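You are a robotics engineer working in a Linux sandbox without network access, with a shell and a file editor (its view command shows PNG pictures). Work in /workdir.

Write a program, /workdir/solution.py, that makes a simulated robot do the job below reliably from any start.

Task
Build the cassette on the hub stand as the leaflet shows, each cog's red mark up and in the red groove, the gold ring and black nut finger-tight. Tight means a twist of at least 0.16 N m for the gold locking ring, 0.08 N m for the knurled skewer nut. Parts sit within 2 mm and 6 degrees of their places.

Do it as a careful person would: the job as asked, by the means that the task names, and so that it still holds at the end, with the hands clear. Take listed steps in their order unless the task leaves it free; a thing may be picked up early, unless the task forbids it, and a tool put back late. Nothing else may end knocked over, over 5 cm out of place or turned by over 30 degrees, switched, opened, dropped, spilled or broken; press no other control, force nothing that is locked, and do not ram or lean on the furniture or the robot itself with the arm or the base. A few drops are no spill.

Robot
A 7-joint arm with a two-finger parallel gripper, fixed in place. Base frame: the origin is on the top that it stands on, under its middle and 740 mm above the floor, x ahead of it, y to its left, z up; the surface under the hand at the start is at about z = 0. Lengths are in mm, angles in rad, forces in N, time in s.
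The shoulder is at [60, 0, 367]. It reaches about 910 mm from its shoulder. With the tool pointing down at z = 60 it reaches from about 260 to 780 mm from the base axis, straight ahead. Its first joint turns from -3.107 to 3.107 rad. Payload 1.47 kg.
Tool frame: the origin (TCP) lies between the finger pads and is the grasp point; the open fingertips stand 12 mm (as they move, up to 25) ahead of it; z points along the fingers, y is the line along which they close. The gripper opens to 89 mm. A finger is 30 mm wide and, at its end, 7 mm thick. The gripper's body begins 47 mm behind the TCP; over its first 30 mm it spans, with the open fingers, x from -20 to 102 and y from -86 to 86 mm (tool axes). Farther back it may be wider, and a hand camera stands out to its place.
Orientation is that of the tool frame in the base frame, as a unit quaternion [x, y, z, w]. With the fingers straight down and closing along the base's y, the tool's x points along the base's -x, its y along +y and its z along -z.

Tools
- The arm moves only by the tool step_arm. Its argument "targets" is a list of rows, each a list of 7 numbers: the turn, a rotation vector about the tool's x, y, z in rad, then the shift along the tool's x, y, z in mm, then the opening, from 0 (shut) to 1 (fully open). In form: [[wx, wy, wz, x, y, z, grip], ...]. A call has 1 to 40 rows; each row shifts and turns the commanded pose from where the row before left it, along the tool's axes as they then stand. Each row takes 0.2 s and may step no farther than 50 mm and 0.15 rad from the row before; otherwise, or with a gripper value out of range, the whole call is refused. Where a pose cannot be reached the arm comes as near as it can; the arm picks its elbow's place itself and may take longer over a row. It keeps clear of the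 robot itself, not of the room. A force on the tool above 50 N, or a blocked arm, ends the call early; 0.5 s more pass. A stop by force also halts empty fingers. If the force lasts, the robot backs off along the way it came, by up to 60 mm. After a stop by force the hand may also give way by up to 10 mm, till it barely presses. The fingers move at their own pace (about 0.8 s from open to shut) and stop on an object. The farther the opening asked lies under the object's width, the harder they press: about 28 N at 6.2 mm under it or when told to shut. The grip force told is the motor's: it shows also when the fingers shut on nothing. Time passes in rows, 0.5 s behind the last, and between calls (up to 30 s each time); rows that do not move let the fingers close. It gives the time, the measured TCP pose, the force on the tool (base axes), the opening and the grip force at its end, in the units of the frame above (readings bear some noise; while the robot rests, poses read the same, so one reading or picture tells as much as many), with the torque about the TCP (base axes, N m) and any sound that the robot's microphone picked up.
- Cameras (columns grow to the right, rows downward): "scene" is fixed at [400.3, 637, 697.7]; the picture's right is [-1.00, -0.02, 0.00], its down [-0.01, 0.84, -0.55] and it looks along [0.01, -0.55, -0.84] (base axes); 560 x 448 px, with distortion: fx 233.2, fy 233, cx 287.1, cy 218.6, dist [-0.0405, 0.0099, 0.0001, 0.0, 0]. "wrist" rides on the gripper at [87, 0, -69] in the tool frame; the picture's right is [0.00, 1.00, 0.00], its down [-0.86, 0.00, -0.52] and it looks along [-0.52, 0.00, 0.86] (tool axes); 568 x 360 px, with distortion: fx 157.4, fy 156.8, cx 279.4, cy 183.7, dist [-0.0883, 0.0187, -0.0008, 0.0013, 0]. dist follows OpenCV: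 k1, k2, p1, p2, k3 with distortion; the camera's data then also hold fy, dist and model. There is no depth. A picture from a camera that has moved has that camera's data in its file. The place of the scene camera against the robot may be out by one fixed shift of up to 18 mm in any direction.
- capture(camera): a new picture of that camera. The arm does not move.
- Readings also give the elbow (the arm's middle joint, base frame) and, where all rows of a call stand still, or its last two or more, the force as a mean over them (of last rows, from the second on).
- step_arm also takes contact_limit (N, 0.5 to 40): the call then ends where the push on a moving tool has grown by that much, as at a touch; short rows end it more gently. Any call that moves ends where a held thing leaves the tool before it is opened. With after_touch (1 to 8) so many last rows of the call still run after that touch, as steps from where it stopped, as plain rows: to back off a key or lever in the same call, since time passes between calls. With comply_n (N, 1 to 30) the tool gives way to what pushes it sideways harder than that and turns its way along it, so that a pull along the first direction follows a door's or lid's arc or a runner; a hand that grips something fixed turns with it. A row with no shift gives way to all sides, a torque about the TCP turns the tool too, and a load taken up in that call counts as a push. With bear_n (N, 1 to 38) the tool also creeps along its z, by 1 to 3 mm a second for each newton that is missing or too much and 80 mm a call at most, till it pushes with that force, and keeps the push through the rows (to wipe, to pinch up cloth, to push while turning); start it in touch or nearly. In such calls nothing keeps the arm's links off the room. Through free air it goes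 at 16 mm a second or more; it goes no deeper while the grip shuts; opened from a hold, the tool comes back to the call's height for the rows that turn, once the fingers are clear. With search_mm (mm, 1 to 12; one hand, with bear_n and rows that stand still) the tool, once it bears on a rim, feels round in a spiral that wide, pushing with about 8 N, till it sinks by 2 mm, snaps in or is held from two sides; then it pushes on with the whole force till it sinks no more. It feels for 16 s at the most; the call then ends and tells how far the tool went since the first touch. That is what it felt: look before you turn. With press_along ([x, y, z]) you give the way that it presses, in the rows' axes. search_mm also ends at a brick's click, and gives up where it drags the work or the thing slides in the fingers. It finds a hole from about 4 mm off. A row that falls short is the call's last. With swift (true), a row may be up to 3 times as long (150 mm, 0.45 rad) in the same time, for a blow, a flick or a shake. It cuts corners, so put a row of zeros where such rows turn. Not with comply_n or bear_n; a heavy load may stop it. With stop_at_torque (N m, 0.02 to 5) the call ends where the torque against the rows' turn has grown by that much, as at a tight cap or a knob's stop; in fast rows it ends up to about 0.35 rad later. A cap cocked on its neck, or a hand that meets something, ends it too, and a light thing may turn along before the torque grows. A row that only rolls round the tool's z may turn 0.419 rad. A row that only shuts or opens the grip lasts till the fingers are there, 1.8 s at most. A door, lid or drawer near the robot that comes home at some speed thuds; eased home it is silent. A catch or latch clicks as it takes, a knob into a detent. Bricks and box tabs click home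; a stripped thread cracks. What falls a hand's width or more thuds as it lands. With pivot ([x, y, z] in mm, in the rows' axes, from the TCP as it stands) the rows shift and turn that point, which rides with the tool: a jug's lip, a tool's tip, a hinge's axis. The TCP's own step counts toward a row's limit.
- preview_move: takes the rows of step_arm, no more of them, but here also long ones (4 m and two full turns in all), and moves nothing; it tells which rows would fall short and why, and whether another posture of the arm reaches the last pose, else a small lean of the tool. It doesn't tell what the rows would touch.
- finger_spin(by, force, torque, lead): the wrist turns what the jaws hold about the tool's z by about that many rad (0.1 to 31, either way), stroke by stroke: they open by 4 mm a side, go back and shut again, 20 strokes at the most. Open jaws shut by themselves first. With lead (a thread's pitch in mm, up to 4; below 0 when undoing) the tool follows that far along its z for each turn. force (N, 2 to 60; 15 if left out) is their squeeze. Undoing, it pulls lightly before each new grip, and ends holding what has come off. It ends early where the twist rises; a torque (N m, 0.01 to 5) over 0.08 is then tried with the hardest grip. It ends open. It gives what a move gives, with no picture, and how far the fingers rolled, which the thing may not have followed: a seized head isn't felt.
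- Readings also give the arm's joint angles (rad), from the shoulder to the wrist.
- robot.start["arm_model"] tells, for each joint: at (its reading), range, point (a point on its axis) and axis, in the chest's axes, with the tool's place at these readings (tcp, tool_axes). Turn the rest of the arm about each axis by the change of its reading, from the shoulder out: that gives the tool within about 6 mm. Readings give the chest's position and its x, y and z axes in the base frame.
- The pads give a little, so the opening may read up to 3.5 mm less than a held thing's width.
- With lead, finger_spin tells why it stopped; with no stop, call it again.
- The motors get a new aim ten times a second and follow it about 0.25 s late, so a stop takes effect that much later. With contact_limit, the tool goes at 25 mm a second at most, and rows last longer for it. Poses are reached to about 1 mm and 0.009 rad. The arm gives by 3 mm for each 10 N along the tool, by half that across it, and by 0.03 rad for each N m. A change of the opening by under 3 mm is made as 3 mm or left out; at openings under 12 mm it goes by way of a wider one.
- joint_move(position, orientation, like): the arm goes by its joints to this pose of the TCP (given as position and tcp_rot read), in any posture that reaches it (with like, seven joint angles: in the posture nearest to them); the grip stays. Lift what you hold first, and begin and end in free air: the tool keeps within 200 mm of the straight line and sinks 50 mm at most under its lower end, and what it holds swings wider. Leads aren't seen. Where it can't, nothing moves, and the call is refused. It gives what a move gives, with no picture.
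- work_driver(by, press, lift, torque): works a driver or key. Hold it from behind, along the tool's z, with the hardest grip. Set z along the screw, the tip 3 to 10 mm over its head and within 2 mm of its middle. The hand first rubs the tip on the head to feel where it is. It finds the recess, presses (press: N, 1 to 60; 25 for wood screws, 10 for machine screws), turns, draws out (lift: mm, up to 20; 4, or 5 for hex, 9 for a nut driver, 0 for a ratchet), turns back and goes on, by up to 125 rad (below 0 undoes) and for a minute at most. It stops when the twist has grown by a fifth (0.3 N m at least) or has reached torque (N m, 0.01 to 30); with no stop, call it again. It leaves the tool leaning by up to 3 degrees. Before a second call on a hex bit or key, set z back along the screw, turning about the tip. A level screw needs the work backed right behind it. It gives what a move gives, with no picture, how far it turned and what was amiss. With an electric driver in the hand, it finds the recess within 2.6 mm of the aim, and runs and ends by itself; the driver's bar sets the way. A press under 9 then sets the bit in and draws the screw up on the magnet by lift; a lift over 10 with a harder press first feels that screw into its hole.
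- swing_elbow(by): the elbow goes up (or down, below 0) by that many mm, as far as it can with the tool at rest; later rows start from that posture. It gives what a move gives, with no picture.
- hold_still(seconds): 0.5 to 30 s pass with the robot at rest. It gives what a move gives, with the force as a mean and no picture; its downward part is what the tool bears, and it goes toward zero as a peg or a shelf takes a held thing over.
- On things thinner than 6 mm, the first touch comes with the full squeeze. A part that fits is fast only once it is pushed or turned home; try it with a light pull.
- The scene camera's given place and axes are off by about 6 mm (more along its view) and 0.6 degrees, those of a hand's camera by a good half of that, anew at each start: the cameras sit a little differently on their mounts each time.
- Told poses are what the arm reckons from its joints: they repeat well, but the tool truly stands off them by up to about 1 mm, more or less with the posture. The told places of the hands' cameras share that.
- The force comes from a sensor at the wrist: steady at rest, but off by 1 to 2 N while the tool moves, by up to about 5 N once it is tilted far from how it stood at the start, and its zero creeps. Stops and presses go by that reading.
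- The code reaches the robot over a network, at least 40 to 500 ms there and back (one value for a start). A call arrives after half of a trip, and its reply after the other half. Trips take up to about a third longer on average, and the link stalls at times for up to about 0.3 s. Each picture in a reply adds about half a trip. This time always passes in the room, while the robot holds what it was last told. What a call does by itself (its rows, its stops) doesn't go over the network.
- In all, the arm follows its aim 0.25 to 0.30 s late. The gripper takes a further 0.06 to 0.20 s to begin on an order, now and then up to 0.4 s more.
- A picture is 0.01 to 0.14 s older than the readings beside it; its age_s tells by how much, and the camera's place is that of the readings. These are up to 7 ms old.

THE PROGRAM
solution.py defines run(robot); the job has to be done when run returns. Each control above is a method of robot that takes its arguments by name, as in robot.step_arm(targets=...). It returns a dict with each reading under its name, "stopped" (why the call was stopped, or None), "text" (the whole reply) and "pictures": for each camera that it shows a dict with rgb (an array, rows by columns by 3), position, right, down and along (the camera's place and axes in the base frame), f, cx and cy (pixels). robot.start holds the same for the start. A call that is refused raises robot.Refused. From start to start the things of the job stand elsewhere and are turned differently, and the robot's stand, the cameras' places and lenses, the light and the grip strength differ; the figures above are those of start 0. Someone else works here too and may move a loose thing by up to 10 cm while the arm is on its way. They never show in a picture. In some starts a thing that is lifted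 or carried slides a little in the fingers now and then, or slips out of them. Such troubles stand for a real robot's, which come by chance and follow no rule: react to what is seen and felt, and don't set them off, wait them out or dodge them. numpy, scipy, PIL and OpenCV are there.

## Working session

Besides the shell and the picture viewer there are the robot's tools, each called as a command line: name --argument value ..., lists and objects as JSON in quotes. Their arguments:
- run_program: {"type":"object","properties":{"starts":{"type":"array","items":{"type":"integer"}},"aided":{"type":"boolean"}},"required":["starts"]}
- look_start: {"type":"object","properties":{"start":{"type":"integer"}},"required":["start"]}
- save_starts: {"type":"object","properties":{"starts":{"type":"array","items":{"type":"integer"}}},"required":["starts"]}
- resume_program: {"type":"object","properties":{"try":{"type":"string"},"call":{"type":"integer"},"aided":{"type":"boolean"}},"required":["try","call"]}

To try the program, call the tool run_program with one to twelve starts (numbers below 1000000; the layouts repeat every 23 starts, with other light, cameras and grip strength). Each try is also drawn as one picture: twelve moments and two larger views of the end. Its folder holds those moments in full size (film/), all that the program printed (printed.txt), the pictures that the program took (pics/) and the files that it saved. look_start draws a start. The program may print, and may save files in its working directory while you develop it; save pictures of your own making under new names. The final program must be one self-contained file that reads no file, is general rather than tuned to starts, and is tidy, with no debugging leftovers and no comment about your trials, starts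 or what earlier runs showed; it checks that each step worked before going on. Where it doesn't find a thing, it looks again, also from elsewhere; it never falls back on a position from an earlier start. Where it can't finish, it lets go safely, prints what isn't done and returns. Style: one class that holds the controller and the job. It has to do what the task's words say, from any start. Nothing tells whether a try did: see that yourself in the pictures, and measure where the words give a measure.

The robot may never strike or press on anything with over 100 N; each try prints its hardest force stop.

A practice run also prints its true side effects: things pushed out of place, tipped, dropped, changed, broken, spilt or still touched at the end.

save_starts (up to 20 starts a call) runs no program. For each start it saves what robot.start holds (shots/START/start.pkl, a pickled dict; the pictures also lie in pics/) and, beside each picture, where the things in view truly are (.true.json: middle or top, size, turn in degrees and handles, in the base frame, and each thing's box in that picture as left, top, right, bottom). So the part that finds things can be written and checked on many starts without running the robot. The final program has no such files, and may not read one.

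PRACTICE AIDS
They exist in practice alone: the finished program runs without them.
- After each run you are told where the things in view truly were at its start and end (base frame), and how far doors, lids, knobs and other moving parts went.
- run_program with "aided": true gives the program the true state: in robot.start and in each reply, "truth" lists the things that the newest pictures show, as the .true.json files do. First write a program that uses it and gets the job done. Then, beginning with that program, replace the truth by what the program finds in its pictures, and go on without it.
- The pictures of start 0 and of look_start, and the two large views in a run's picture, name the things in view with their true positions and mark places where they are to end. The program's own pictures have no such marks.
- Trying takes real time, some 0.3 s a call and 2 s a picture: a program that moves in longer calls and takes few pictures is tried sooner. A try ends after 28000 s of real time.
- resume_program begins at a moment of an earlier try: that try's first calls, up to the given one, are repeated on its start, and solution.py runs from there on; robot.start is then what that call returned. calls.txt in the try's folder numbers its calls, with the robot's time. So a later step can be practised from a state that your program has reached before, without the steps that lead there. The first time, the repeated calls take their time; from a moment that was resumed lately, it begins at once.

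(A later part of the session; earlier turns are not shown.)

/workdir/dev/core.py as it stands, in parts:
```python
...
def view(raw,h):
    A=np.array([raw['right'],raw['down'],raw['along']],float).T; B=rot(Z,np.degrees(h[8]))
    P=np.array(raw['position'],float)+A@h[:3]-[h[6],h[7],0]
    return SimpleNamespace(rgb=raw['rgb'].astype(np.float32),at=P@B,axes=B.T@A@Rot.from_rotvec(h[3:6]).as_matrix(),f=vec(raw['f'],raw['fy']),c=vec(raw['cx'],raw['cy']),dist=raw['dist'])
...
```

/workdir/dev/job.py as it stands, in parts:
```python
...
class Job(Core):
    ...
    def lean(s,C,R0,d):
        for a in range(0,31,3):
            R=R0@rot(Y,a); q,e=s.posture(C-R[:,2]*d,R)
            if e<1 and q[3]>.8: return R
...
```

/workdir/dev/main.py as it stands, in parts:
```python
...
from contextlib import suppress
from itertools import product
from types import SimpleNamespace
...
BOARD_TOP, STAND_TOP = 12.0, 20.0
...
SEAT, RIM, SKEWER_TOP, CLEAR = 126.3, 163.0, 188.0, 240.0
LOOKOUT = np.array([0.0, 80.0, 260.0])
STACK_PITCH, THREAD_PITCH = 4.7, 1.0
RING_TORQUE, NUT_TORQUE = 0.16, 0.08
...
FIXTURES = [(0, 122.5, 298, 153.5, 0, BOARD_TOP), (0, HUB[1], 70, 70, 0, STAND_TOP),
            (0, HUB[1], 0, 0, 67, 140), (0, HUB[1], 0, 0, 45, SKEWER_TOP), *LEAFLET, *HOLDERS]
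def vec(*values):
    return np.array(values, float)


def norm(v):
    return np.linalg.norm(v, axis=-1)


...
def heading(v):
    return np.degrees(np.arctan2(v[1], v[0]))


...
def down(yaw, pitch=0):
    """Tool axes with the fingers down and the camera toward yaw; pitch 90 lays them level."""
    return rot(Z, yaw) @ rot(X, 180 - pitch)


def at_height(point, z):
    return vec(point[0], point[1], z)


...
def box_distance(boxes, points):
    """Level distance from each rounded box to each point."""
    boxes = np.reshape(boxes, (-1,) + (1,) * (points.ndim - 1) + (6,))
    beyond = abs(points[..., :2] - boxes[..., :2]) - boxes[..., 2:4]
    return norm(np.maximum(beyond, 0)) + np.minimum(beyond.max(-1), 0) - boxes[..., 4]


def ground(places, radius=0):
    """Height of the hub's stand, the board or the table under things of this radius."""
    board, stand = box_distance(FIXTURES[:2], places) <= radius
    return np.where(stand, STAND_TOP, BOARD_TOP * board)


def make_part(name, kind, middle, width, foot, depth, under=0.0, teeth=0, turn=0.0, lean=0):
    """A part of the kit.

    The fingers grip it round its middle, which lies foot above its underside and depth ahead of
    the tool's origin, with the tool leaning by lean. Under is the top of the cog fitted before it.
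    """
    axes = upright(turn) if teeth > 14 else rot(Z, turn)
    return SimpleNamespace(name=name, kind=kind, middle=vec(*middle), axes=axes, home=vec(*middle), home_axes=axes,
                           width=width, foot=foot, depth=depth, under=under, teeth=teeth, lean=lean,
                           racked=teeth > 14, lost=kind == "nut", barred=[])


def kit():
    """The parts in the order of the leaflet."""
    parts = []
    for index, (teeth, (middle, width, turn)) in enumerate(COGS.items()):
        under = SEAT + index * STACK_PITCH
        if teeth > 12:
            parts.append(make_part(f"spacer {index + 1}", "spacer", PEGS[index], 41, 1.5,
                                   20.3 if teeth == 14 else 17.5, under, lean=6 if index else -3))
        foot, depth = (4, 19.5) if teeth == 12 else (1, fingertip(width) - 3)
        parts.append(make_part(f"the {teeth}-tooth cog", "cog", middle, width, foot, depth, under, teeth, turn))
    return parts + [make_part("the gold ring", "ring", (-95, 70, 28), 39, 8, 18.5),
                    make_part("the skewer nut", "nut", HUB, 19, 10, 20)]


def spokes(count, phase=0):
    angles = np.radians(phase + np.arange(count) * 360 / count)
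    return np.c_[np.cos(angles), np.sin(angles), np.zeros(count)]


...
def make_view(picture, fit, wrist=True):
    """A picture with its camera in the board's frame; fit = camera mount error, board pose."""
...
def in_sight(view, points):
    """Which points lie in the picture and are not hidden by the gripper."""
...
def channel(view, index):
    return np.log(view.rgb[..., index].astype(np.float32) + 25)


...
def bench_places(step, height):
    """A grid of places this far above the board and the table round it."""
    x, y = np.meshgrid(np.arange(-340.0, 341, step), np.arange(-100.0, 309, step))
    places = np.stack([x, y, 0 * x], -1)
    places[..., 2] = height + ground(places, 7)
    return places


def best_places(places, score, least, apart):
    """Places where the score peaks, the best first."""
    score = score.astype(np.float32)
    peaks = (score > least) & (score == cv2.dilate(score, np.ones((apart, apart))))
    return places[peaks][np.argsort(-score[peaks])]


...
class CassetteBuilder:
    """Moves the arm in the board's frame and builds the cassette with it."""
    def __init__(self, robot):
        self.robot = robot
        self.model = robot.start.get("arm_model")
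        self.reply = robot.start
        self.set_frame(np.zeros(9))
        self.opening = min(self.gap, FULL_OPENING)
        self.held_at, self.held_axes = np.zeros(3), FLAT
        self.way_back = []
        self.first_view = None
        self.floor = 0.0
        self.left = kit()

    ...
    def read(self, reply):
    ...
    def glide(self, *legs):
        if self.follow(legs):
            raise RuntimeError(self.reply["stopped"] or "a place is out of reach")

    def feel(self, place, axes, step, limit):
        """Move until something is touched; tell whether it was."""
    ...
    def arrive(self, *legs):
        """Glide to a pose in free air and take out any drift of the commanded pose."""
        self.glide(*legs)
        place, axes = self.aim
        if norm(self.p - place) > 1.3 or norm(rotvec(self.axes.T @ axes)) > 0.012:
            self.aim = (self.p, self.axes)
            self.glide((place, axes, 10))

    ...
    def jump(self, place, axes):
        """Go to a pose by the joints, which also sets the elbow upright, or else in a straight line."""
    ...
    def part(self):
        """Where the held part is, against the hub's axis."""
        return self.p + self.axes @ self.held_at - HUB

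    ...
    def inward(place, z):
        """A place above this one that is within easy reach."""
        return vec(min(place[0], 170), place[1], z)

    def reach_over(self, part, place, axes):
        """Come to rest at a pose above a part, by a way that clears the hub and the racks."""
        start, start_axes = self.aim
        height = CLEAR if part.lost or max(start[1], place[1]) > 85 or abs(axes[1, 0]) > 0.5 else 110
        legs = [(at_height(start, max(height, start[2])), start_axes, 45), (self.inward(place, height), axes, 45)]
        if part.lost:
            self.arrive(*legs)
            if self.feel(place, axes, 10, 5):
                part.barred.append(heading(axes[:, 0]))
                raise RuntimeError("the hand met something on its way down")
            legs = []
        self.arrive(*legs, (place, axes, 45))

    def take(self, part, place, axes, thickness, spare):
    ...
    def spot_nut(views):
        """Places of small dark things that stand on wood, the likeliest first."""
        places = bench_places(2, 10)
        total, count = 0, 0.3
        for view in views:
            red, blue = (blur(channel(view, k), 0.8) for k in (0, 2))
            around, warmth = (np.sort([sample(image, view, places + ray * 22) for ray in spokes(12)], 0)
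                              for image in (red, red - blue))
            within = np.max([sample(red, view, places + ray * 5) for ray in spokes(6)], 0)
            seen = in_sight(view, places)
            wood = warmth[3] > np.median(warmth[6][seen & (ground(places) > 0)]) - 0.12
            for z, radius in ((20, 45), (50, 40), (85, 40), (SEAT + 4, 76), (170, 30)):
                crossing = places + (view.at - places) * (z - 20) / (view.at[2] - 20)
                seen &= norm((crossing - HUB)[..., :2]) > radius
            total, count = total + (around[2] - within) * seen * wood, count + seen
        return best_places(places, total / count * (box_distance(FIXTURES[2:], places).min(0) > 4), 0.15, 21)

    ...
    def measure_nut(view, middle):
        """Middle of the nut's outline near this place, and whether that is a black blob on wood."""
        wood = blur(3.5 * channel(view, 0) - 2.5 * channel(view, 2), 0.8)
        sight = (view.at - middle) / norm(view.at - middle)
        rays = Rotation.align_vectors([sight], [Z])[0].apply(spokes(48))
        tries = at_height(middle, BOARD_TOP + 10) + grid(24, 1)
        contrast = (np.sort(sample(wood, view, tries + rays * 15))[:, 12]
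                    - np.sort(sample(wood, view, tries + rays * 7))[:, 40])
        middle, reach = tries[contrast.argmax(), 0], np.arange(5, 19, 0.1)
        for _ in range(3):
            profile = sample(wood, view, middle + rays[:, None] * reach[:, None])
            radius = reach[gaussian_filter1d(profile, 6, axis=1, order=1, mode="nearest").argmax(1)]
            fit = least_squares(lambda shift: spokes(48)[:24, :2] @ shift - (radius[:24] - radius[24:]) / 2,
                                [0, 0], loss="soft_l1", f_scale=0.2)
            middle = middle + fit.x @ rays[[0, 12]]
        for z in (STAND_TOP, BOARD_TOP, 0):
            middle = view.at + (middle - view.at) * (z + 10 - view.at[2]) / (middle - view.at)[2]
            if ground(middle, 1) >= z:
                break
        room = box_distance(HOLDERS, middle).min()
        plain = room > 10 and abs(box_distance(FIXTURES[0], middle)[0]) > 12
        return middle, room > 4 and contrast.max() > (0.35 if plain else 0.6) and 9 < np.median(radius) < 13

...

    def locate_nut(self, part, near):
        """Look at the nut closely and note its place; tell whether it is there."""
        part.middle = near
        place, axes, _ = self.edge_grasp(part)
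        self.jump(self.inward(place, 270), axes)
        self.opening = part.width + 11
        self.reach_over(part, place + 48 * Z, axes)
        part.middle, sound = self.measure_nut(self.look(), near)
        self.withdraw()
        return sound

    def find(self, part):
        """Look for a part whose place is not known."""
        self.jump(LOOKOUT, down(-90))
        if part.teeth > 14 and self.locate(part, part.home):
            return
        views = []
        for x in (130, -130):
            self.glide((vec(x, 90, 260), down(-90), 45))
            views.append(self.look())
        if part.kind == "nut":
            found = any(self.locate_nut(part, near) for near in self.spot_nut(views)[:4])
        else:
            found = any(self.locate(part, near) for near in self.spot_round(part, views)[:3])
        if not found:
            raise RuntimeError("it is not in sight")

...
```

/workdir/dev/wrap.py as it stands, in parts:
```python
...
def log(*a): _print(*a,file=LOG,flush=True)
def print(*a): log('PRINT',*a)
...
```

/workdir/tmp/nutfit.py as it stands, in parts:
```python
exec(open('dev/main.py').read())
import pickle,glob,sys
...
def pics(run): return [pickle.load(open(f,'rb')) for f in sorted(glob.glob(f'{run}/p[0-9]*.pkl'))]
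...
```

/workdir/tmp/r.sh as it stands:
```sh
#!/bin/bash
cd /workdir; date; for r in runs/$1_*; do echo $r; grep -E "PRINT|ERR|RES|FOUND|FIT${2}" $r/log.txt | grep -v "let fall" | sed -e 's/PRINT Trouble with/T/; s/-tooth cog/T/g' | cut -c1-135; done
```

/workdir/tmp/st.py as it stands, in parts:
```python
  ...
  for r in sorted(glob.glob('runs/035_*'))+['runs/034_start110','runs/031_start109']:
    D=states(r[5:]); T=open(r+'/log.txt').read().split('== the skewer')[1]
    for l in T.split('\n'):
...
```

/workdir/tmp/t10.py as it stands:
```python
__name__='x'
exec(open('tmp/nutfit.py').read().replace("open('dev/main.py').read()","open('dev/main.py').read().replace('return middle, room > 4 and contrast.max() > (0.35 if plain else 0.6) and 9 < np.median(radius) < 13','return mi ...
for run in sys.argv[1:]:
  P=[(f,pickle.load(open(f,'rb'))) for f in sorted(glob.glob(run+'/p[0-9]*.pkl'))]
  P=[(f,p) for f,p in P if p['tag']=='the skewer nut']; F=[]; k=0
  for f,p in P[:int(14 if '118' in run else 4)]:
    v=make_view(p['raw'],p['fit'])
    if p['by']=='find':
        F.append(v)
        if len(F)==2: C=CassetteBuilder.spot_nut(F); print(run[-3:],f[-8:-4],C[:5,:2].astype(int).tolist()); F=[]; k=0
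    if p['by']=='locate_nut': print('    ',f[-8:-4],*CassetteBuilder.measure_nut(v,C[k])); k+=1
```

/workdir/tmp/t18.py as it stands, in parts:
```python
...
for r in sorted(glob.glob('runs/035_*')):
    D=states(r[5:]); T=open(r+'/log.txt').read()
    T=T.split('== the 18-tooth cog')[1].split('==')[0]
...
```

View /workdir/tmp/m.png

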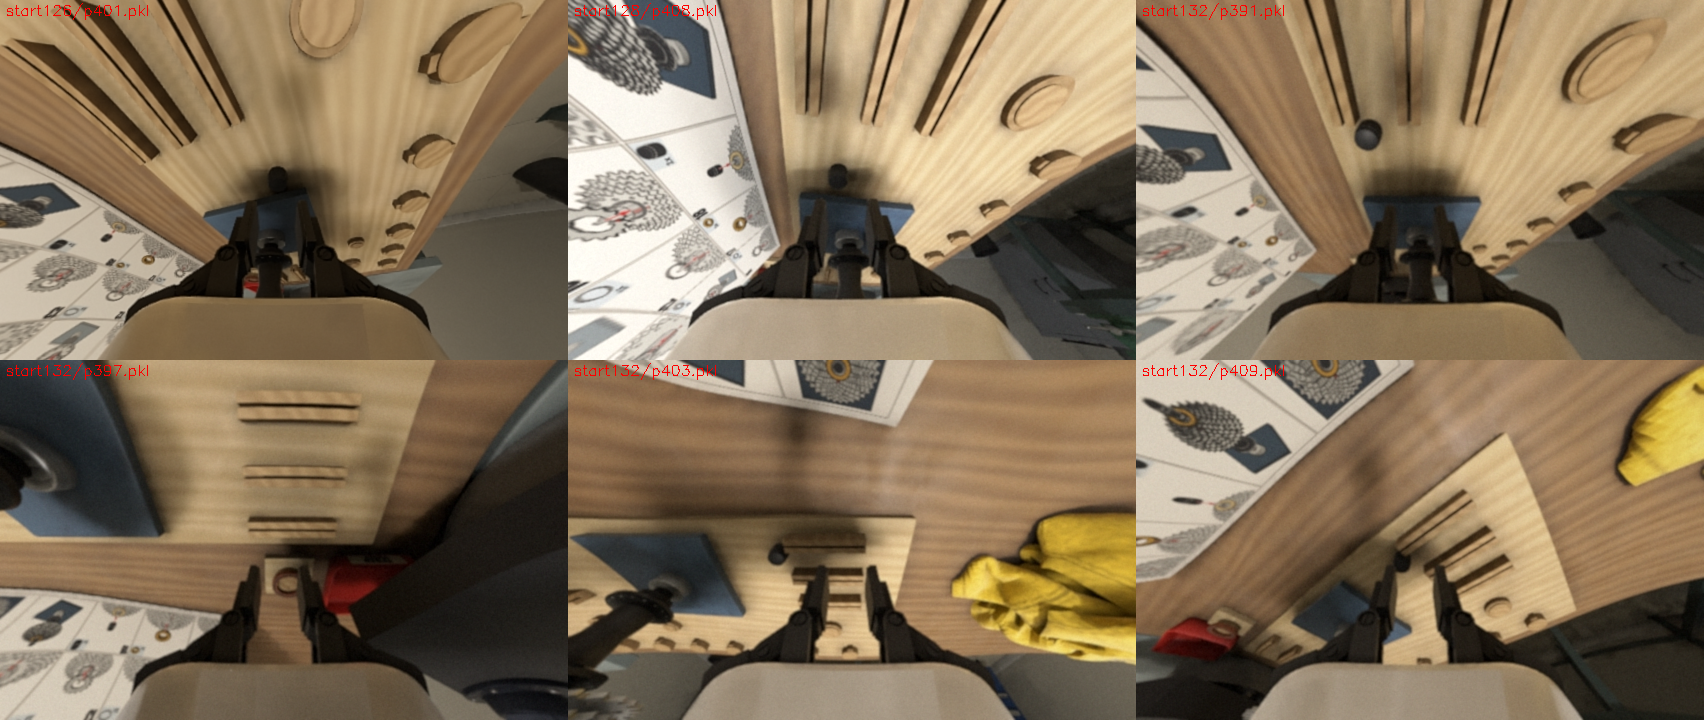

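```bash
cd /workdir; cat > tmp/t20.py <<'E'
__name__='x'
src=open('dev/main.py').read()
src=src.replace('return middle, room > 4 and contrast.max() > (0.35 if plain else 0.6) and 9 < np.median(radius) < 13','return middle, contrast.max(), np.median(radius), room, abs(box_distance(FIXTURES[0], middle)[0])').replace('rays * 15))[:, 12]','rays * 15))[:, QQ]')
src=src.replace('return best_places(places, total / count * (box_distance(FIXTURES[2:], places).min(0) > 4), 0.15, 21)','sc=total / count * (box_distance(FIXTURES[2:], places).min(0) > 4); return best_places(np.concatenate([places,sc[...,None]],-1), sc, 0.15, 21)')
exec(open('tmp/nutfit.py').read().replace("open('dev/main.py').read()","src"))
import re
rng=np.random.default_rng(0); F={12:[],18:[]}
for run in sorted(glob.glob('runs/03[56]_*')):
  T=re.findall(r'FOUND \(([^)]*)\)',open(run+'/log.txt').read().split('== the skewer')[1])
  if not T: continue
  nut=vec(*map(float,T[-1].split()))
  P=[p for p in pics(run) if p['tag']=='the skewer nut']
  V=[make_view(p['raw'],p['fit']) for p in P if p['by']=='find'][-2:]
  C=CassetteBuilder.spot_nut(V)
  p=[p for p in P if p['by']=='locate_nut'][-1]; v=make_view(p['raw'],p['fit']); out=[]
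  for QQ in (12,18):
    out.append(round(CassetteBuilder.measure_nut(v,nut)[1],2))
    for k in range(40):
        near=nut+at_height(rng.uniform(-130,130,2),0)
        if norm(near-nut)<60 or not in_sight(v,near+spokes(4,45)*35).all() or near[1]>285: continue
        m,c,r,room,edge=CassetteBuilder.measure_nut(v,near)
        if room>4 and 9<r<13 and c>.1: F[QQ].append((round(c,2),run[-3:],m[:2].round().tolist(),round(room),round(edge)))
  print(run[-3:],nut,*out,'cands',C[:3,3].round(2),norm((C[0,:3]-nut)[:2]).round())
for q in F: print(q,len(F[q]),*sorted(F[q])[::-1][:16],sep='\n')
E
python3 tmp/t20.py | sed 's/np.float32//g'
```

```text
112 [-39.5  68.5  22. ] 1.49 1.53 cands [0.58 0.25 0.23] 2.0
113 [114.  120.1  22. ] 1.03 1.33 cands [0.55 0.22 0.21] 2.0
114 [105.3 145.7  22. ] 0.82 0.93 cands [0.56 0.2  0.19] 5.0
115 [-107.1  230.6   22. ] 1.13 1.28 cands [0.42 0.28 0.27] 11.0
117 [31.2 55.3 22. ] 1.25 1.41 cands [0.55 0.26 0.23] 3.0
118 [146.7 -60.1  10. ] 1.19 1.31 cands [0.42 0.21 0.15] 11.0
119 [-22.7  70.9  22. ] 1.13 1.19 cands [0.6  0.22 0.16] 1.0
120 [119.2  90.9  22. ] 1.15 1.31 cands [0.6  0.19 0.17] 3.0
121 [ 92.5 -53.3  10. ] 0.95 1.01 cands [0.41 0.22 0.18] 9.0
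122 [142.6 162.3  22. ] 1.13 1.29 cands [0.54 0.2  0.16] 3.0
123 [122.4 137.3  22. ] 1.14 1.44 cands [0.54 0.23 0.22] 6.0
124 [-100.7  147.4   22. ] 1.07 1.09 cands [0.29 0.25 0.23] 1.0
125 [-112.3  151.4   22. ] 1.4 1.55 cands [0.37 0.23] 1.0
126 [ 97.6 146.   22. ] 0.38 0.65 cands [0.52 0.2  0.18] 0.0
127 [-124.8  225.5   22. ] 1.56 1.64 cands [0.51 0.27 0.2 ] 10.0
128 [105.8 221.9  22. ] 0.68 0.79 cands [0.57 0.22 0.21] 8.0
129 [-96.9 262.4  22. ] 1.15 1.18 cands [0.54 0.2  0.19] 8.0
130 [-44.1  77.7  22. ] 1.27 1.65 cands [0.59 0.22 0.2 ] 2.0
131 [ 51.5 -46.7  10. ] 0.9 1.06 cands [0.4  0.17] 11.0
132 [151.8 237.6  22. ] 1.06 1.22 cands [0.49 0.29 0.2 ] 61.0
134 [19.1 58.4 22. ] 1.34 1.37 cands [0.55 0.18] 3.0
135 [-40.2  66.7  22. ] 1.1 1.35 cands [0.6  0.24 0.19] 1.0
139 [ 99.3 274.7  22. ] 1.12 1.27 cands [0.48 0.21 0.2 ] 7.0
12
9
((0.57), '126', [-13.0, 246.0], 150, 30)
((0.26), '127', [-15.0, 163.0], 102, 113)
((0.25), '135', [-117.0, 155.0], 46, 121)
((0.17), '124', [-234.0, 233.0], 12, 43)
((0.14), '126', [-33.0, 173.0], 100, 103)
((0.14), '124', [-176.0, 233.0], 12, 43)
((0.14), '124', [-176.0, 233.0], 12, 43)
((0.11), '131', [-35.0, -44.0], 35, 13)
((0.11), '129', [0.0, 222.0], 160, 54)
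18
32
((0.86), '127', [-69.0, 144.0], 59, 132)
((0.72), '130', [29.0, 189.0], 134, 87)
((0.71), '131', [70.0, 38.0], 17, 69)
((0.71), '130', [29.0, 189.0], 134, 87)
((0.65), '128', [63.0, 154.0], 100, 122)
((0.56), '131', [-54.0, -106.0], 88, 75)
((0.55), '131', [-54.0, -106.0], 88, 75)
((0.55), '127', [-40.0, 147.0], 75, 129)
((0.52), '128', [-15.0, 140.0], 86, 136)
((0.51), '139', [-9.0, 209.0], 144, 67)
((0.38), '135', [-31.0, 171.0], 100, 105)
((0.38), '125', [-3.0, 234.0], 160, 42)
((0.35), '131', [-29.0, 75.0], 46, 106)
((0.34), '129', [-10.0, 152.0], 98, 124)
((0.32), '135', [-56.0, 166.0], 84, 110)
((0.28), '125', [-207.0, 143.0], 8, 91)
```

```bash
cd /workdir; cp dev/main.py dev/main_v5.py; python3 - <<'E'
s=open('dev/main.py').read()
def rep(a,b,n=1):
    global s
    assert s.count(a)==n,(s.count(a),a)
    s=s.replace(a,b)
rep('''        height = CLEAR if part.lost or max(start[1], place[1]) > 85 or abs(axes[1, 0]) > 0.5 else 110
        legs = [(at_height(start, max(height, start[2])), start_axes, 45), (self.inward(place, height), axes, 45)]
        if part.lost:
            self.arrive(*legs)
            if self.feel(place, axes, 10, 5):
                part.barred.append(heading(axes[:, 0]))
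                raise RuntimeError("the hand met something on its way down")
            legs = []
        self.arrive(*legs, (place, axes, 45))
''','''        if not part.lost:
            height = CLEAR if max(start[1], place[1]) > 85 or abs(axes[1, 0]) > 0.5 else 110
            self.arrive((self.inward(place, height), axes, 45), (place, axes, 45))
            return
        self.glide((at_height(start, 270), start_axes, 45))
        self.jump(self.inward(place, 270), axes)
        if self.feel(place, axes, 10, 5):
            part.barred.append(heading(axes[:, 0]))
            raise RuntimeError("the hand met something on its way down")
        self.arrive((place, axes, 45))
''')
rep('''        self.jump(self.inward(place, 270), axes)
        self.opening = part.width + 11
''','''        self.opening = part.width + 11
''')
rep('(0.35 if plain else 0.6)','(0.15 if plain else 0.55)')
rep('plain = room > 10 and','plain = room > 15 and')
rep('np.arange(-100.0, 309, step)','np.arange(-118.0, 309, step)')
rep('from itertools import product','from itertools import cycle, product')
rep('''        for x in (130, -130):
            self.glide((vec(x, 90, 260), down(-90), 45))
''','''        x, y = next(self.viewpoints)
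        for side in (1, -1):
            self.glide((vec(side * x, y, 260), down(-90), 45))
''')
rep('''        self.floor = 0.0
''','''        self.viewpoints = cycle([(130, 90), (165, 160), (70, 40)])
        self.floor = 0.0
''')
open('dev/main.py','w').write(s)
E
grep -n "def find" -A22 dev/main.py
```

```text
1058:    def find(self, part):
1059-        """Look for a part whose place is not known."""
1060-        self.jump(LOOKOUT, down(-90))
1061-        if part.teeth > 14 and self.locate(part, part.home):
1062-            return
1063-        views = []
1064-        x, y = next(self.viewpoints)
1065-        for side in (1, -1):
1066-            self.glide((vec(side * x, y, 260), down(-90), 45))
1067-            views.append(self.look())
1068-        if part.kind == "nut":
1069-            found = any(self.locate_nut(part, near) for near in self.spot_nut(views)[:4])
1070-        else:
1071-            found = any(self.locate(part, near) for near in self.spot_round(part, views)[:3])
1072-        if not found:
1073-            raise RuntimeError("it is not in sight")
1074-
1075-    # -------------------------------------------------------------------- job
1076-
1077-    def stand_down(self):
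1078-        """Set down what the fingers hold, or else just let it go, and bring the hand clear."""
1079-        self.aim = (self.p, self.axes)
1080-        with suppress(RuntimeError, self.robot.Refused):
```

```bash
cd /workdir; python3 - <<'E'
s=open('dev/main.py').read()
def rep(a,b,n=1):
    global s
    assert s.count(a)==n,(s.count(a),a)
    s=s.replace(a,b)
rep('from itertools import cycle, product','from itertools import product')
rep('''        self.viewpoints = cycle([(130, 90), (165, 160), (70, 40)])
''','')
rep('x, y = next(self.viewpoints)','x, y = VIEWPOINTS[part.misses % len(VIEWPOINTS)]')
rep('''        if not found:
''','''        if not found:
            part.misses += 1
''')
rep('barred=[])','misses=0, barred=[])')
rep('''STACK_PITCH, THREAD''','''VIEWPOINTS = ((130, 90), (165, 160), (70, 40))
STACK_PITCH, THREAD''')
rep('''        for z in (STAND_TOP, BOARD_TOP, 0):
            middle = view.at + (middle - view.at) * (z + 10 - view.at[2]) / (middle - view.at)[2]
            if ground(middle, 1) >= z:
                break
''','''        sight = (middle - view.at) / (middle - view.at)[2]
        for z in (STAND_TOP, BOARD_TOP, 0):
            middle = middle + sight * (z + 10 - middle[2])
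            if ground(middle - 5 * sight, 4.5) >= z:
                break
''')
rep('''    the tool's origin, with the tool leaning by lean. Under is the top of the cog fitted before it.
''','''    the tool's origin, with the tool leaning by lean. Under is the top of the cog fitted before it.
    A lost part has to be looked for; barred lists the yaws at which the hand could not get to it.
''')
open('dev/main.py','w').write(s)
E
cat dev/main.py dev/wrap.py > solution.py; python3 tmp/fake.py; awk 'length>120' dev/main.py; sed -i 's/0.35 if plain else 0.6/0.15 if plain else 0.55/' tmp/t10.py; python3 tmp/t10.py runs/036_start131 runs/036_start139 runs/036_start126 runs/035_start121 runs/035_start118; cat dev/e4.py; cat tmp/b4.sh
```

```text
== spacer 1
PRINT Trouble with spacer 1: its hole is not round the skewer
PRINT Trouble with spacer 1: it is not in sight
PRINT Stopped: spacer 1 could not be fitted. Not done: spacer 1, the 32-tooth cog, spacer 2, the 28-tooth cog, spacer 3,
131 p388 [[42, -42], [-184, 280]]
     p393 [ 51.5 -46.7  10. ] 0.9 10.2 33 True
139 p433 [[100, 268], [228, 240], [-174, 240], [172, 240], [-182, 278]]
     p438 [ 99.3 274.7  22. ] 1.13 10.1 66 False
126 p396 [[98, 146], [174, 240], [158, 154], [228, 240], [-188, 278]]
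     p401 [ 97.6 146.   22. ] 0.37 11.0 66 True
121 p397 [[84, -50], [-200, 278], [-230, 240], [228, 240], [-176, 240]]
     p400 [ 92.5 -53.3  10. ] 0.95 10.0 34 True
118 p392 [[80, -52], [-196, 278]]
     p395 [ 70.4 -42.6  10. ] 0.02 9.8 22 False
     p399 [-193.9  275.3   22. ] 0.46 11.0 16 False
118 p418 [[136, -56], [-184, 278], [230, 240], [172, 240], [-230, 240]]
     p422 [146.7 -60.1  10. ] 1.19 9.9 40 True

class Exp(Dev):
    drop=None
    def carry(s,*legs):
        if s.drop is None: return super().carry(*legs)
        rows=[]; s.send=lambda r,**k: rows.extend(r); s.follow(legs); del s.send
        d=np.cumsum([norm(r[3:6]) for r in rows]); k=int(np.searchsorted(d,s.drop)); s.drop=None
        o=s.opening; s.opening=s.gap+6; rows=rows[:k+3]
        for r in rows[k:]: r[6]=s.opening/FULL_OPENING
        s.send(rows); s.opening=o; s.way_back=[]; raise RuntimeError('let fall')
def run(robot):
    s=Exp(robot); rng=np.random.default_rng(abs(int(robot.start['position'][0]*100))+SEED); s.survey(); K=list(s.left); C={p.teeth:p for p in K}
    jobs=[K[2*rng.integers(7)],C[32],C[28],C[rng.choice([24,21])],C[rng.choice([14,14,12])]]
    for i,p in enumerate(jobs):
        p.under=SEAT+2*i
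        s.drop=rng.uniform(40,170) if p.racked else rng.uniform(60,220)
        try: s.mount(p); s.let_go(p); log('RES ok',p.name)
        except (RuntimeError,robot.Refused) as e: log('RES FAIL',p.name,e); s.stand_down()
        s.left=[q for q in s.left if q is not p]
    s.stand_down(); s.tru(110)
#!/bin/bash
cd /workdir; (sed 's/        for _ in range(5):/        for _ in range(3):/' dev/main.py; cat dev/wrap.py dev/e4.py; echo SEED=$1) > solution.py
```

```bash
cd /workdir; tmp/b4.sh 3; python3 -c "
import ast;ast.parse(open('solution.py').read())"
```

```text
(no output)
```

run_program --starts '[1,4,5,7,35,37]' --aided true

```text
start 1: the program ran to its end; ended at 573 s after 308 calls; force stops 0; side effects: none; picture: runs/037_start1/film.png
truly, at the start (base frame, mm): cog spacer middle [314.0, -224.0, 24.0], turned -1.0 degrees; thirty two tooth cog middle [759.0, 18.0, 78.0], turned 179.0 degrees; cog spacer middle [392.0, -226.0, 24.0], turned -1.0 degrees; twenty eight tooth cog middle [349.0, 27.0, 70.0], turned 179.0 degrees; cog spacer middle [470.0, -228.0, 24.0], turned -1.0 degrees; twenty four tooth cog middle [758.0, -29.0, 62.0], turned 179.0 degrees; cog spacer middle [548.0, -230.0, 24.0], turned -1.0 degrees; twenty one tooth cog middle [348.0, -20.0, 56.0], turned 179.0 degrees; cog spacer middle [626.0, -231.0, 24.0], turned -1.0 degrees; eighteen tooth cog middle [347.0, -67.0, 50.0], turned 179.0 degrees; cog spacer middle [704.0, -233.0, 24.0], turned -1.0 degrees; sixteen tooth cog middle [757.0, -76.0, 46.0], turned 179.0 degrees; cog spacer middle [782.0, -235.0, 24.0], turned -1.0 degrees; fourteen tooth cog middle [750.0, -154.0, 21.0], turned -26.0 degrees; twelve tooth cog middle [350.0, -145.0,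 22.0], turned 39.0 degrees; gold locking ring middle [455.0, -157.0, 25.0], turned -1.0 degrees
truly, at the end (base frame, mm): cog spacer middle [314.0, -224.0, 24.0], turned -1.0 degrees; thirty two tooth cog middle [553.0, -38.0, 130.0], turned -2.0 degrees; cog spacer middle [392.0, -226.0, 24.0], turned -1.0 degrees; twenty eight tooth cog middle [553.0, -38.0, 132.0], turned -2.0 degrees; cog spacer middle [470.0, -228.0, 24.0], turned -1.0 degrees; twenty four tooth cog middle [758.0, -31.0, 62.0], turned 179.0 degrees; twenty one tooth cog middle [553.0, -38.0, 133.0], turned -2.0 degrees; cog spacer middle [626.0, -231.0, 24.0], turned -1.0 degrees; eighteen tooth cog middle [347.0, -66.0, 50.0], turned 179.0 degrees; cog spacer middle [704.0, -233.0, 24.0], turned -1.0 degrees; sixteen tooth cog middle [757.0, -76.0, 46.0], turned 179.0 degrees; cog spacer middle [782.0, -235.0, 24.0], turned -1.0 degrees; fourteen tooth cog middle [750.0, -154.0, 21.0], turned -26.0 degrees; twelve tooth cog middle [552.0, -38.0, 137.0], turned -1.0 degrees; gold locking ring middle [455.0, -157.0, 25.0], turned -1.0 degrees; knurled skewer nut middle [654.0, 42.0, 22.0], turned 54.0 degrees

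start 4: the program ran to its end; ended at 788 s after 403 calls; force stops 0; side effects: none; picture: runs/037_start4/film.png
truly, at the start (base frame, mm): cog spacer middle [266.0, 85.0, 24.0], turned 2.0 degrees; thirty two tooth cog middle [698.0, 349.0, 78.0], turned -178.0 degrees; cog spacer middle [344.0, 87.0, 24.0], turned 2.0 degrees; twenty eight tooth cog middle [289.0, 338.0, 70.0], turned -178.0 degrees; cog spacer middle [422.0, 89.0, 24.0], turned 2.0 degrees; twenty four tooth cog middle [700.0, 302.0, 62.0], turned -178.0 degrees; cog spacer middle [500.0, 91.0, 24.0], turned 2.0 degrees; twenty one tooth cog middle [290.0, 291.0, 56.0], turned -178.0 degrees; cog spacer middle [578.0, 94.0, 24.0], turned 2.0 degrees; eighteen tooth cog middle [291.0, 244.0, 50.0], turned -178.0 degrees; cog spacer middle [656.0, 96.0, 24.0], turned 2.0 degrees; sixteen tooth cog middle [701.0, 255.0, 46.0], turned -178.0 degrees; cog spacer middle [734.0, 98.0, 24.0], turned 2.0 degrees; fourteen tooth cog middle [698.0, 177.0, 21.0], turned -23.0 degrees; twelve tooth cog middle [298.0, 166.0, 22.0], turned 42.0 degrees; gold locking ring middle [403.0, 159.0, 25.0], turned 2.0 degrees
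truly, at the end (base frame, mm): cog spacer middle [266.0, 85.0, 24.0], turned 2.0 degrees; thirty two tooth cog middle [618.0, 271.0, 55.0], turned -148.0 degrees; twenty eight tooth cog middle [308.0, 294.0, 70.0], turned -180.0 degrees; cog spacer middle [422.0, 89.0, 24.0], turned 2.0 degrees; twenty four tooth cog middle [700.0, 303.0, 62.0], turned -178.0 degrees; cog spacer middle [500.0, 91.0, 24.0], turned 2.0 degrees; twenty one tooth cog middle [290.0, 290.0, 56.0], turned -179.0 degrees; cog spacer middle [578.0, 93.0, 24.0], turned 2.0 degrees; eighteen tooth cog middle [291.0, 244.0, 50.0], turned -178.0 degrees; cog spacer middle [656.0, 96.0, 24.0], turned 2.0 degrees; sixteen tooth cog middle [701.0, 256.0, 46.0], turned -178.0 degrees; cog spacer middle [734.0, 98.0, 24.0], turned 2.0 degrees; fourteen tooth cog middle [698.0, 177.0, 21.0], turned -23.0 degrees; twelve tooth cog middle [495.0, 283.0, 131.0], turned 2.0 degrees; gold locking ring middle [404.0, 159.0, 25.0], turned 1.0 degrees; knurled skewer nut middle [476.0, 163.0, 22.0], turned 87.0 degrees

start 5: the program ran to its end; ended at 672 s after 322 calls; force stops 0; side effects: none; picture: runs/037_start5/film.png
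truly, at the start (base frame, mm): cog spacer middle [291.0, -200.0, 24.0], turned 4.0 degrees; thirty two tooth cog middle [712.0, 81.0, 78.0], turned -176.0 degrees; cog spacer middle [369.0, -194.0, 24.0], turned 4.0 degrees; twenty eight tooth cog middle [303.0, 53.0, 70.0], turned -176.0 degrees; cog spacer middle [446.0, -189.0, 24.0], turned 4.0 degrees; twenty four tooth cog middle [715.0, 35.0, 62.0], turned -176.0 degrees; cog spacer middle [524.0, -184.0, 24.0], turned 4.0 degrees; twenty one tooth cog middle [306.0, 6.0, 56.0], turned -176.0 degrees; cog spacer middle [602.0, -178.0, 24.0], turned 4.0 degrees; eighteen tooth cog middle [309.0, -40.0, 50.0], turned -176.0 degrees; cog spacer middle [680.0, -173.0, 24.0], turned 4.0 degrees; sixteen tooth cog middle [718.0, -12.0, 46.0], turned -176.0 degrees; cog spacer middle [758.0, -168.0, 24.0], turned 4.0 degrees; fourteen tooth cog middle [718.0, -90.0, 21.0], turned -21.0 degrees; twelve tooth cog middle [319.0, -118.0, 22.0], turned 44.0 degrees; gold locking ring middle [425.0, -120.0, 25.0], turned 4.0 degrees
truly, at the end (base frame, mm): cog spacer middle [291.0, -200.0, 24.0], turned 4.0 degrees; thirty two tooth cog middle [511.0, 8.0, 127.0], turned 4.0 degrees; cog spacer middle [369.0, -194.0, 24.0], turned 4.0 degrees; twenty eight tooth cog middle [511.0, 8.0, 129.0], turned 4.0 degrees; cog spacer middle [446.0, -189.0, 24.0], turned 4.0 degrees; twenty four tooth cog middle [511.0, 8.0, 131.0], turned 4.0 degrees; cog spacer middle [524.0, -184.0, 24.0], turned 4.0 degrees; twenty one tooth cog middle [305.0, 6.0, 56.0], turned -176.0 degrees; cog spacer middle [602.0, -178.0, 24.0], turned 4.0 degrees; eighteen tooth cog middle [309.0, -40.0, 50.0], turned -176.0 degrees; cog spacer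 middle [642.0, -130.0, 14.0], turned 3.0 degrees; sixteen tooth cog middle [718.0, -12.0, 46.0], turned -176.0 degrees; cog spacer middle [758.0, -168.0, 24.0], turned 4.0 degrees; fourteen tooth cog middle [530.0, -14.0, 153.0], turned 25.0 degrees; twelve tooth cog middle [319.0, -118.0, 22.0], turned 44.0 degrees; gold locking ring middle [425.0, -120.0, 25.0], turned 4.0 degrees

start 7: the program ran to its end; ended at 671 s after 290 calls; force stops 0; side effects: none; picture: runs/037_start7/film.png
truly, at the start (base frame, mm): cog spacer middle [334.0, 140.0, 24.0], turned 50.0 degrees; thirty two tooth cog middle [426.0, 637.0, 78.0], turned -130.0 degrees; cog spacer middle [385.0, 199.0, 24.0], turned 50.0 degrees; twenty eight tooth cog middle [161.0, 324.0, 70.0], turned -130.0 degrees; cog spacer middle [435.0, 259.0, 24.0], turned 50.0 degrees; twenty four tooth cog middle [461.0, 607.0, 62.0], turned -130.0 degrees; cog spacer middle [485.0, 318.0, 24.0], turned 50.0 degrees; twenty one tooth cog middle [197.0, 294.0, 56.0], turned -130.0 degrees; cog spacer middle [536.0, 378.0, 24.0], turned 50.0 degrees; eighteen tooth cog middle [232.0, 264.0, 50.0], turned -130.0 degrees; cog spacer middle [586.0, 437.0, 24.0], turned 50.0 degrees; sixteen tooth cog middle [497.0, 577.0, 46.0], turned -130.0 degrees; cog spacer middle [636.0, 497.0, 24.0], turned 50.0 degrees; fourteen tooth cog middle [553.0, 523.0, 21.0], turned 25.0 degrees; twelve tooth cog middle [295.0, 217.0, 22.0], turned 90.0 degrees; gold locking ring middle [371.0, 291.0, 25.0], turned 50.0 degrees
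truly, at the end (base frame, mm): thirty two tooth cog middle [339.0, 443.0, 130.0], turned 49.0 degrees; twenty eight tooth cog middle [339.0, 443.0, 132.0], turned 50.0 degrees; cog spacer middle [435.0, 259.0, 24.0], turned 50.0 degrees; twenty four tooth cog middle [339.0, 442.0, 133.0], turned 50.0 degrees; cog spacer middle [485.0, 318.0, 24.0], turned 50.0 degrees; twenty one tooth cog middle [197.0, 293.0, 56.0], turned -130.0 degrees; cog spacer middle [536.0, 378.0, 24.0], turned 50.0 degrees; eighteen tooth cog middle [232.0, 264.0, 50.0], turned -130.0 degrees; cog spacer middle [586.0, 437.0, 24.0], turned 50.0 degrees; sixteen tooth cog middle [498.0, 576.0, 46.0], turned -130.0 degrees; cog spacer middle [636.0, 497.0, 24.0], turned 50.0 degrees; fourteen tooth cog middle [339.0, 442.0, 135.0], turned 50.0 degrees; twelve tooth cog middle [295.0, 217.0, 22.0], turned 90.0 degrees; gold locking ring middle [370.0, 291.0, 25.0], turned 50.0 degrees; knurled skewer nut middle [453.0, 532.0, 22.0], turned -35.0 degrees; hub stand middle [339.0, 442.0, 101.0], turned 50.0 degrees

start 35: the program ran to its end; ended at 715 s after 327 calls; force stops 0; side effects: none; picture: runs/037_start35/film.png
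truly, at the start (base frame, mm): cog spacer middle [324.0, -63.0, 24.0], turned 0.0 degrees; thirty two tooth cog middle [762.0, 190.0, 78.0], turned -180.0 degrees; cog spacer middle [402.0, -63.0, 24.0], turned 0.0 degrees; twenty eight tooth cog middle [352.0, 188.0, 70.0], turned -180.0 degrees; cog spacer middle [480.0, -63.0, 24.0], turned 0.0 degrees; twenty four tooth cog middle [762.0, 143.0, 62.0], turned -180.0 degrees; cog spacer middle [558.0, -62.0, 24.0], turned 0.0 degrees; twenty one tooth cog middle [352.0, 141.0, 56.0], turned -180.0 degrees; cog spacer middle [636.0, -62.0, 24.0], turned 0.0 degrees; eighteen tooth cog middle [352.0, 94.0, 50.0], turned -180.0 degrees; cog spacer middle [714.0, -62.0, 24.0], turned 0.0 degrees; sixteen tooth cog middle [762.0, 96.0, 46.0], turned -180.0 degrees; cog spacer middle [792.0, -61.0, 24.0], turned 0.0 degrees; fourteen tooth cog middle [757.0, 18.0, 21.0], turned -25.0 degrees; twelve tooth cog middle [357.0, 17.0, 22.0], turned 40.0 degrees; gold locking ring middle [462.0, 7.0, 25.0], turned 0.0 degrees
truly, at the end (base frame, mm): thirty two tooth cog middle [552.0, 125.0, 130.0], turned -1.0 degrees; cog spacer middle [395.0, -66.0, 24.0], turned 0.0 degrees; twenty eight tooth cog middle [349.0, 246.0, 28.0], turned -176.0 degrees; cog spacer middle [473.0, -67.0, 24.0], turned 0.0 degrees; twenty four tooth cog middle [757.0, 135.0, 62.0], turned 180.0 degrees; cog spacer middle [551.0, -67.0, 24.0], turned 0.0 degrees; twenty one tooth cog middle [552.0, 125.0, 132.0], turned 0.0 degrees; cog spacer middle [629.0, -68.0, 24.0], turned 0.0 degrees; eighteen tooth cog middle [346.0, 93.0, 50.0], turned 180.0 degrees; cog spacer middle [706.0, -68.0, 24.0], turned 0.0 degrees; sixteen tooth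 cog middle [756.0, 90.0, 46.0], turned 180.0 degrees; cog spacer middle [784.0, -69.0, 24.0], turned 0.0 degrees; fourteen tooth cog middle [552.0, 125.0, 133.0], turned 0.0 degrees; twelve tooth cog middle [351.0, 14.0, 22.0], turned 40.0 degrees; gold locking ring middle [456.0, 3.0, 25.0], turned 0.0 degrees; knurled skewer nut middle [428.0, 158.0, 22.0], turned -2.0 degrees

start 37: the program ran to its end; ended at 662 s after 371 calls; force stops 0; side effects: none; picture: runs/037_start37/film.png
truly, at the start (base frame, mm): cog spacer middle [426.0, -68.0, 24.0], turned 40.0 degrees; thirty two tooth cog middle [596.0, 408.0, 78.0], turned -140.0 degrees; cog spacer middle [485.0, -18.0, 24.0], turned 40.0 degrees; twenty eight tooth cog middle [284.0, 142.0, 70.0], turned -140.0 degrees; cog spacer middle [544.0, 33.0, 24.0], turned 40.0 degrees; twenty four tooth cog middle [627.0, 372.0, 62.0], turned -140.0 degrees; cog spacer middle [604.0, 83.0, 24.0], turned 40.0 degrees; twenty one tooth cog middle [315.0, 106.0, 56.0], turned -140.0 degrees; cog spacer middle [663.0, 134.0, 24.0], turned 40.0 degrees; eighteen tooth cog middle [345.0, 71.0, 50.0], turned -140.0 degrees; sixteen tooth cog middle [657.0, 336.0, 46.0], turned -140.0 degrees; fourteen tooth cog middle [704.0, 274.0, 21.0], turned 15.0 degrees; twelve tooth cog middle [400.0, 15.0, 22.0], turned 80.0 degrees; gold locking ring middle [486.0, 75.0, 25.0], turned 40.0 degrees; knurled skewer nut middle [361.0, 221.0, 22.0], turned 24.0 degrees; hub stand middle [479.0, 230.0, 101.0], turned 40.0 degrees
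truly, at the end (base frame, mm): cog spacer middle [425.0, -68.0, 24.0], turned 40.0 degrees; thirty two tooth cog middle [547.0, 444.0, 17.0], turned -143.0 degrees; cog spacer middle [485.0, -18.0, 24.0], turned 40.0 degrees; twenty eight tooth cog middle [479.0, 229.0, 127.0], turned 40.0 degrees; cog spacer middle [544.0, 33.0, 24.0], turned 40.0 degrees; twenty four tooth cog middle [541.0, 460.0, 14.0], turned -100.0 degrees; cog spacer middle [604.0, 83.0, 24.0], turned 40.0 degrees; twenty one tooth cog middle [315.0, 106.0, 56.0], turned -140.0 degrees; cog spacer middle [626.0, 232.0, 14.0], turned 32.0 degrees; eighteen tooth cog middle [345.0, 71.0, 50.0], turned -140.0 degrees; cog spacer middle [722.0, 185.0, 24.0], turned 40.0 degrees; sixteen tooth cog middle [657.0, 336.0, 46.0], turned -140.0 degrees; cog spacer middle [782.0, 235.0, 24.0], turned 40.0 degrees; fourteen tooth cog middle [479.0, 230.0, 129.0], turned 40.0 degrees; twelve tooth cog middle [399.0, 15.0, 22.0], turned 80.0 degrees; gold locking ring middle [486.0, 75.0, 25.0], turned 40.0 degrees
```

```bash
cd /workdir; tmp/r.sh 037 NONE | sed -e 's/ mark ([^)]*)//'
```

```text
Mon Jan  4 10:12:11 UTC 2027
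runs/037_start1
FOUND (1.0 93.3 13.5) n (0.00 0.00 1.00) ['cog space(0.7 93.1 14.0) yaw 0 tilt 0']
T spacer 4: its hole is not round the skewer
T spacer 4: it is not in sight
RES FAIL spacer 4 spacer 4 could not be fitted
FOUND (200.3 219.2 83.4) n (-0.01 -0.87 -0.49) ['thirty tw(200.8 219.9 85.0) yaw 176 tilt 120']
RES ok the 32T
FOUND (-204.8 254.2 70.5) n (0.00 -1.00 0.03) ['twenty ei(-205.1 254.3 70.0) yaw -180 tilt 88']
RES ok the 28T
FOUND (-204.5 177.8 59.7) n (-0.01 -0.76 -0.65) ['twenty on(-203.4 178.4 62.0) yaw 177 tilt 128']
RES ok the 21T
FOUND (-200.0 80.0 24.0) n (-0.00 0.00 1.00) ['twelve to(-200.1 81.4 22.0) yaw 36 tilt 0']
RES ok the 12T
runs/037_start35
FOUND (-212.3 18.0 20.6) n (0.27 0.21 0.94) ['cog space(-211.3 18.2 20.0) yaw -1 tilt 20']
RES ok spacer 1
FOUND (211.5 219.4 84.6) n (-0.00 -0.86 -0.50) ['thirty tw(211.8 218.9 85.0) yaw 179 tilt 120']
RES ok the 32T
T the 28T: it lies flat and is too wide for the fingers
T the 28T: it lies flat and is too wide for the fingers
RES FAIL the 28T the 28T could not be fitted
FOUND (-197.7 178.4 61.9) n (-0.11 -0.75 -0.65) ['twenty on(-196.8 178.0 62.0) yaw 174 tilt 129']
RES ok the 21T
FOUND (160.9 82.8 18.8) n (-0.19 0.01 0.98) ['fourteen (161.6 82.5 19.0) yaw -27 tilt 11']
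T the 14T: the fingers did not get it
FOUND (162.5 75.4 19.0) n (-0.19 -0.06 0.98) ['fourteen (163.6 74.5 19.0) yaw -30 tilt 11']
RES ok the 14T
runs/037_start37
FOUND (61.3 42.1 13.5) n (-0.00 -0.00 1.00) ['cog space(60.7 41.8 14.0) yaw -0 tilt 0']
T spacer 5: the fingers did not get it
FOUND (110.0 109.9 13.5) n (-0.00 0.00 1.00) ['cog space(109.9 110.2 14.0) yaw -0 tilt 0']
T spacer 5: the fingers did not get it
RES FAIL spacer 5 spacer 5 could not be fitted
T the 32T: it lies on its face
T the 32T: it lies on its face
RES FAIL the 32T the 32T could not be fitted
FOUND (-205.0 254.2 70.4) n (0.00 -1.00 0.03) ['twenty ei(-205.8 253.2 70.0) yaw -179 tilt 89']
RES ok the 28T
T the 24T: it is not in sight
T the 24T: it is not in sight
RES FAIL the 24T the 24T could not be fitted
FOUND (180.9 80.2 21.1) n (-0.27 -0.00 0.96) ['fourteen (180.4 80.4 21.0) yaw -28 tilt 15']
T the 14T: the fingers did not get it
FOUND (182.1 86.1 21.0) n (-0.26 0.07 0.96) ['fourteen (181.3 86.1 20.0) yaw -28 tilt 14']
RES ok the 14T
runs/037_start4
FOUND (-115.9 49.4 24.0) n (-0.36 -0.36 0.86) ['cog space(-115.1 49.9 24.0) yaw -5 tilt 31']
RES ok spacer 2
T the 32T: it is not in sight
T the 32T: it is not in sight
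RES FAIL the 32T the 32T could not be fitted
FOUND (-187.6 208.8 69.1) n (-0.09 -0.97 -0.23) ['twenty ei(-186.8 209.9 69.0) yaw 175 tilt 102']
T the 28T: the fingers did not get it
FOUND (-187.2 209.5 69.7) n (-0.07 -0.97 -0.25) ['twenty ei(-186.8 209.9 69.0) yaw 175 tilt 103']
T the 28T: the fingers did not get it
RES FAIL the 28T the 28T could not be fitted
T the 21T: the fingers did not get it
T the 21T: it is not in sight
T the 21T: it is not in sight
RES FAIL the 21T the 21T could not be fitted
FOUND (-200.0 80.0 24.0) n (-0.00 -0.00 1.00) ['twelve to(-201.3 80.3 22.0) yaw 34 tilt 0']
RES ok the 12T
runs/037_start5
FOUND (120.5 44.8 13.5) n (-0.00 0.00 1.00) ['cog space(120.9 46.2 14.0) yaw -1 tilt 0']
T spacer 6: the fingers met something beside it
FOUND (120.7 44.8 13.5) n (0.00 -0.00 1.00) ['cog space(120.9 46.2 14.0) yaw -1 tilt 0']
T spacer 6: the fingers met something beside it
RES FAIL spacer 6 spacer 6 could not be fitted
FOUND (206.5 219.2 84.0) n (-0.01 -0.86 -0.50) ['thirty tw(205.9 219.8 84.0) yaw 177 tilt 120']
RES ok the 32T
FOUND (-205.2 254.2 71.5) n (0.00 -1.00 0.03) ['twenty ei(-205.7 253.8 70.0) yaw -180 tilt 88']
RES ok the 28T
FOUND (206.9 222.0 72.7) n (0.01 -0.93 0.36) ['twenty fo(206.1 222.8 74.0) yaw -178 tilt 70']
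T the 24T: the fingers did not get it
FOUND (204.6 202.8 61.5) n (0.00 -1.00 -0.02) ['twenty fo(204.8 203.9 62.0) yaw -180 tilt 92']
RES ok the 24T
FOUND (194.7 91.5 20.5) n (-0.09 0.23 0.97) ['fourteen (194.2 92.3 21.0) yaw -21 tilt 15']
T the 14T: stopped in row 23: the held thing left the tool; the commanded pose is now the measured one
T the 14T: it is not in sight
RES FAIL the 14T the 14T could not be fitted
runs/037_start7
FOUND (-170.4 50.1 20.7) n (0.25 -0.24 0.94) ['cog space(-171.1 50.1 20.0) yaw 4 tilt 20']
RES ok spacer 1
FOUND (205.3 218.8 83.6) n (-0.01 -0.87 -0.50) ['thirty tw(205.4 219.2 84.0) yaw 177 tilt 120']
RES ok the 32T
FOUND (-205.6 220.1 73.2) n (-0.02 -0.81 -0.58) ['twenty ei(-204.7 220.4 76.0) yaw 177 tilt 124']
RES ok the 28T
FOUND (206.0 172.1 64.2) n (0.00 -0.74 -0.67) ['twenty fo(205.5 171.0 65.0) yaw 177 tilt 132']
RES ok the 24T
FOUND (181.4 77.4 20.9) n (-0.26 -0.03 0.96) ['fourteen (181.1 77.2 20.0) yaw -27 tilt 14']
T the 14T: the fingers did not get it
FOUND (182.3 83.7 20.3) n (-0.24 0.03 0.97) ['fourteen (182.4 83.5 20.0) yaw -24 tilt 14']
RES ok the 14T
```

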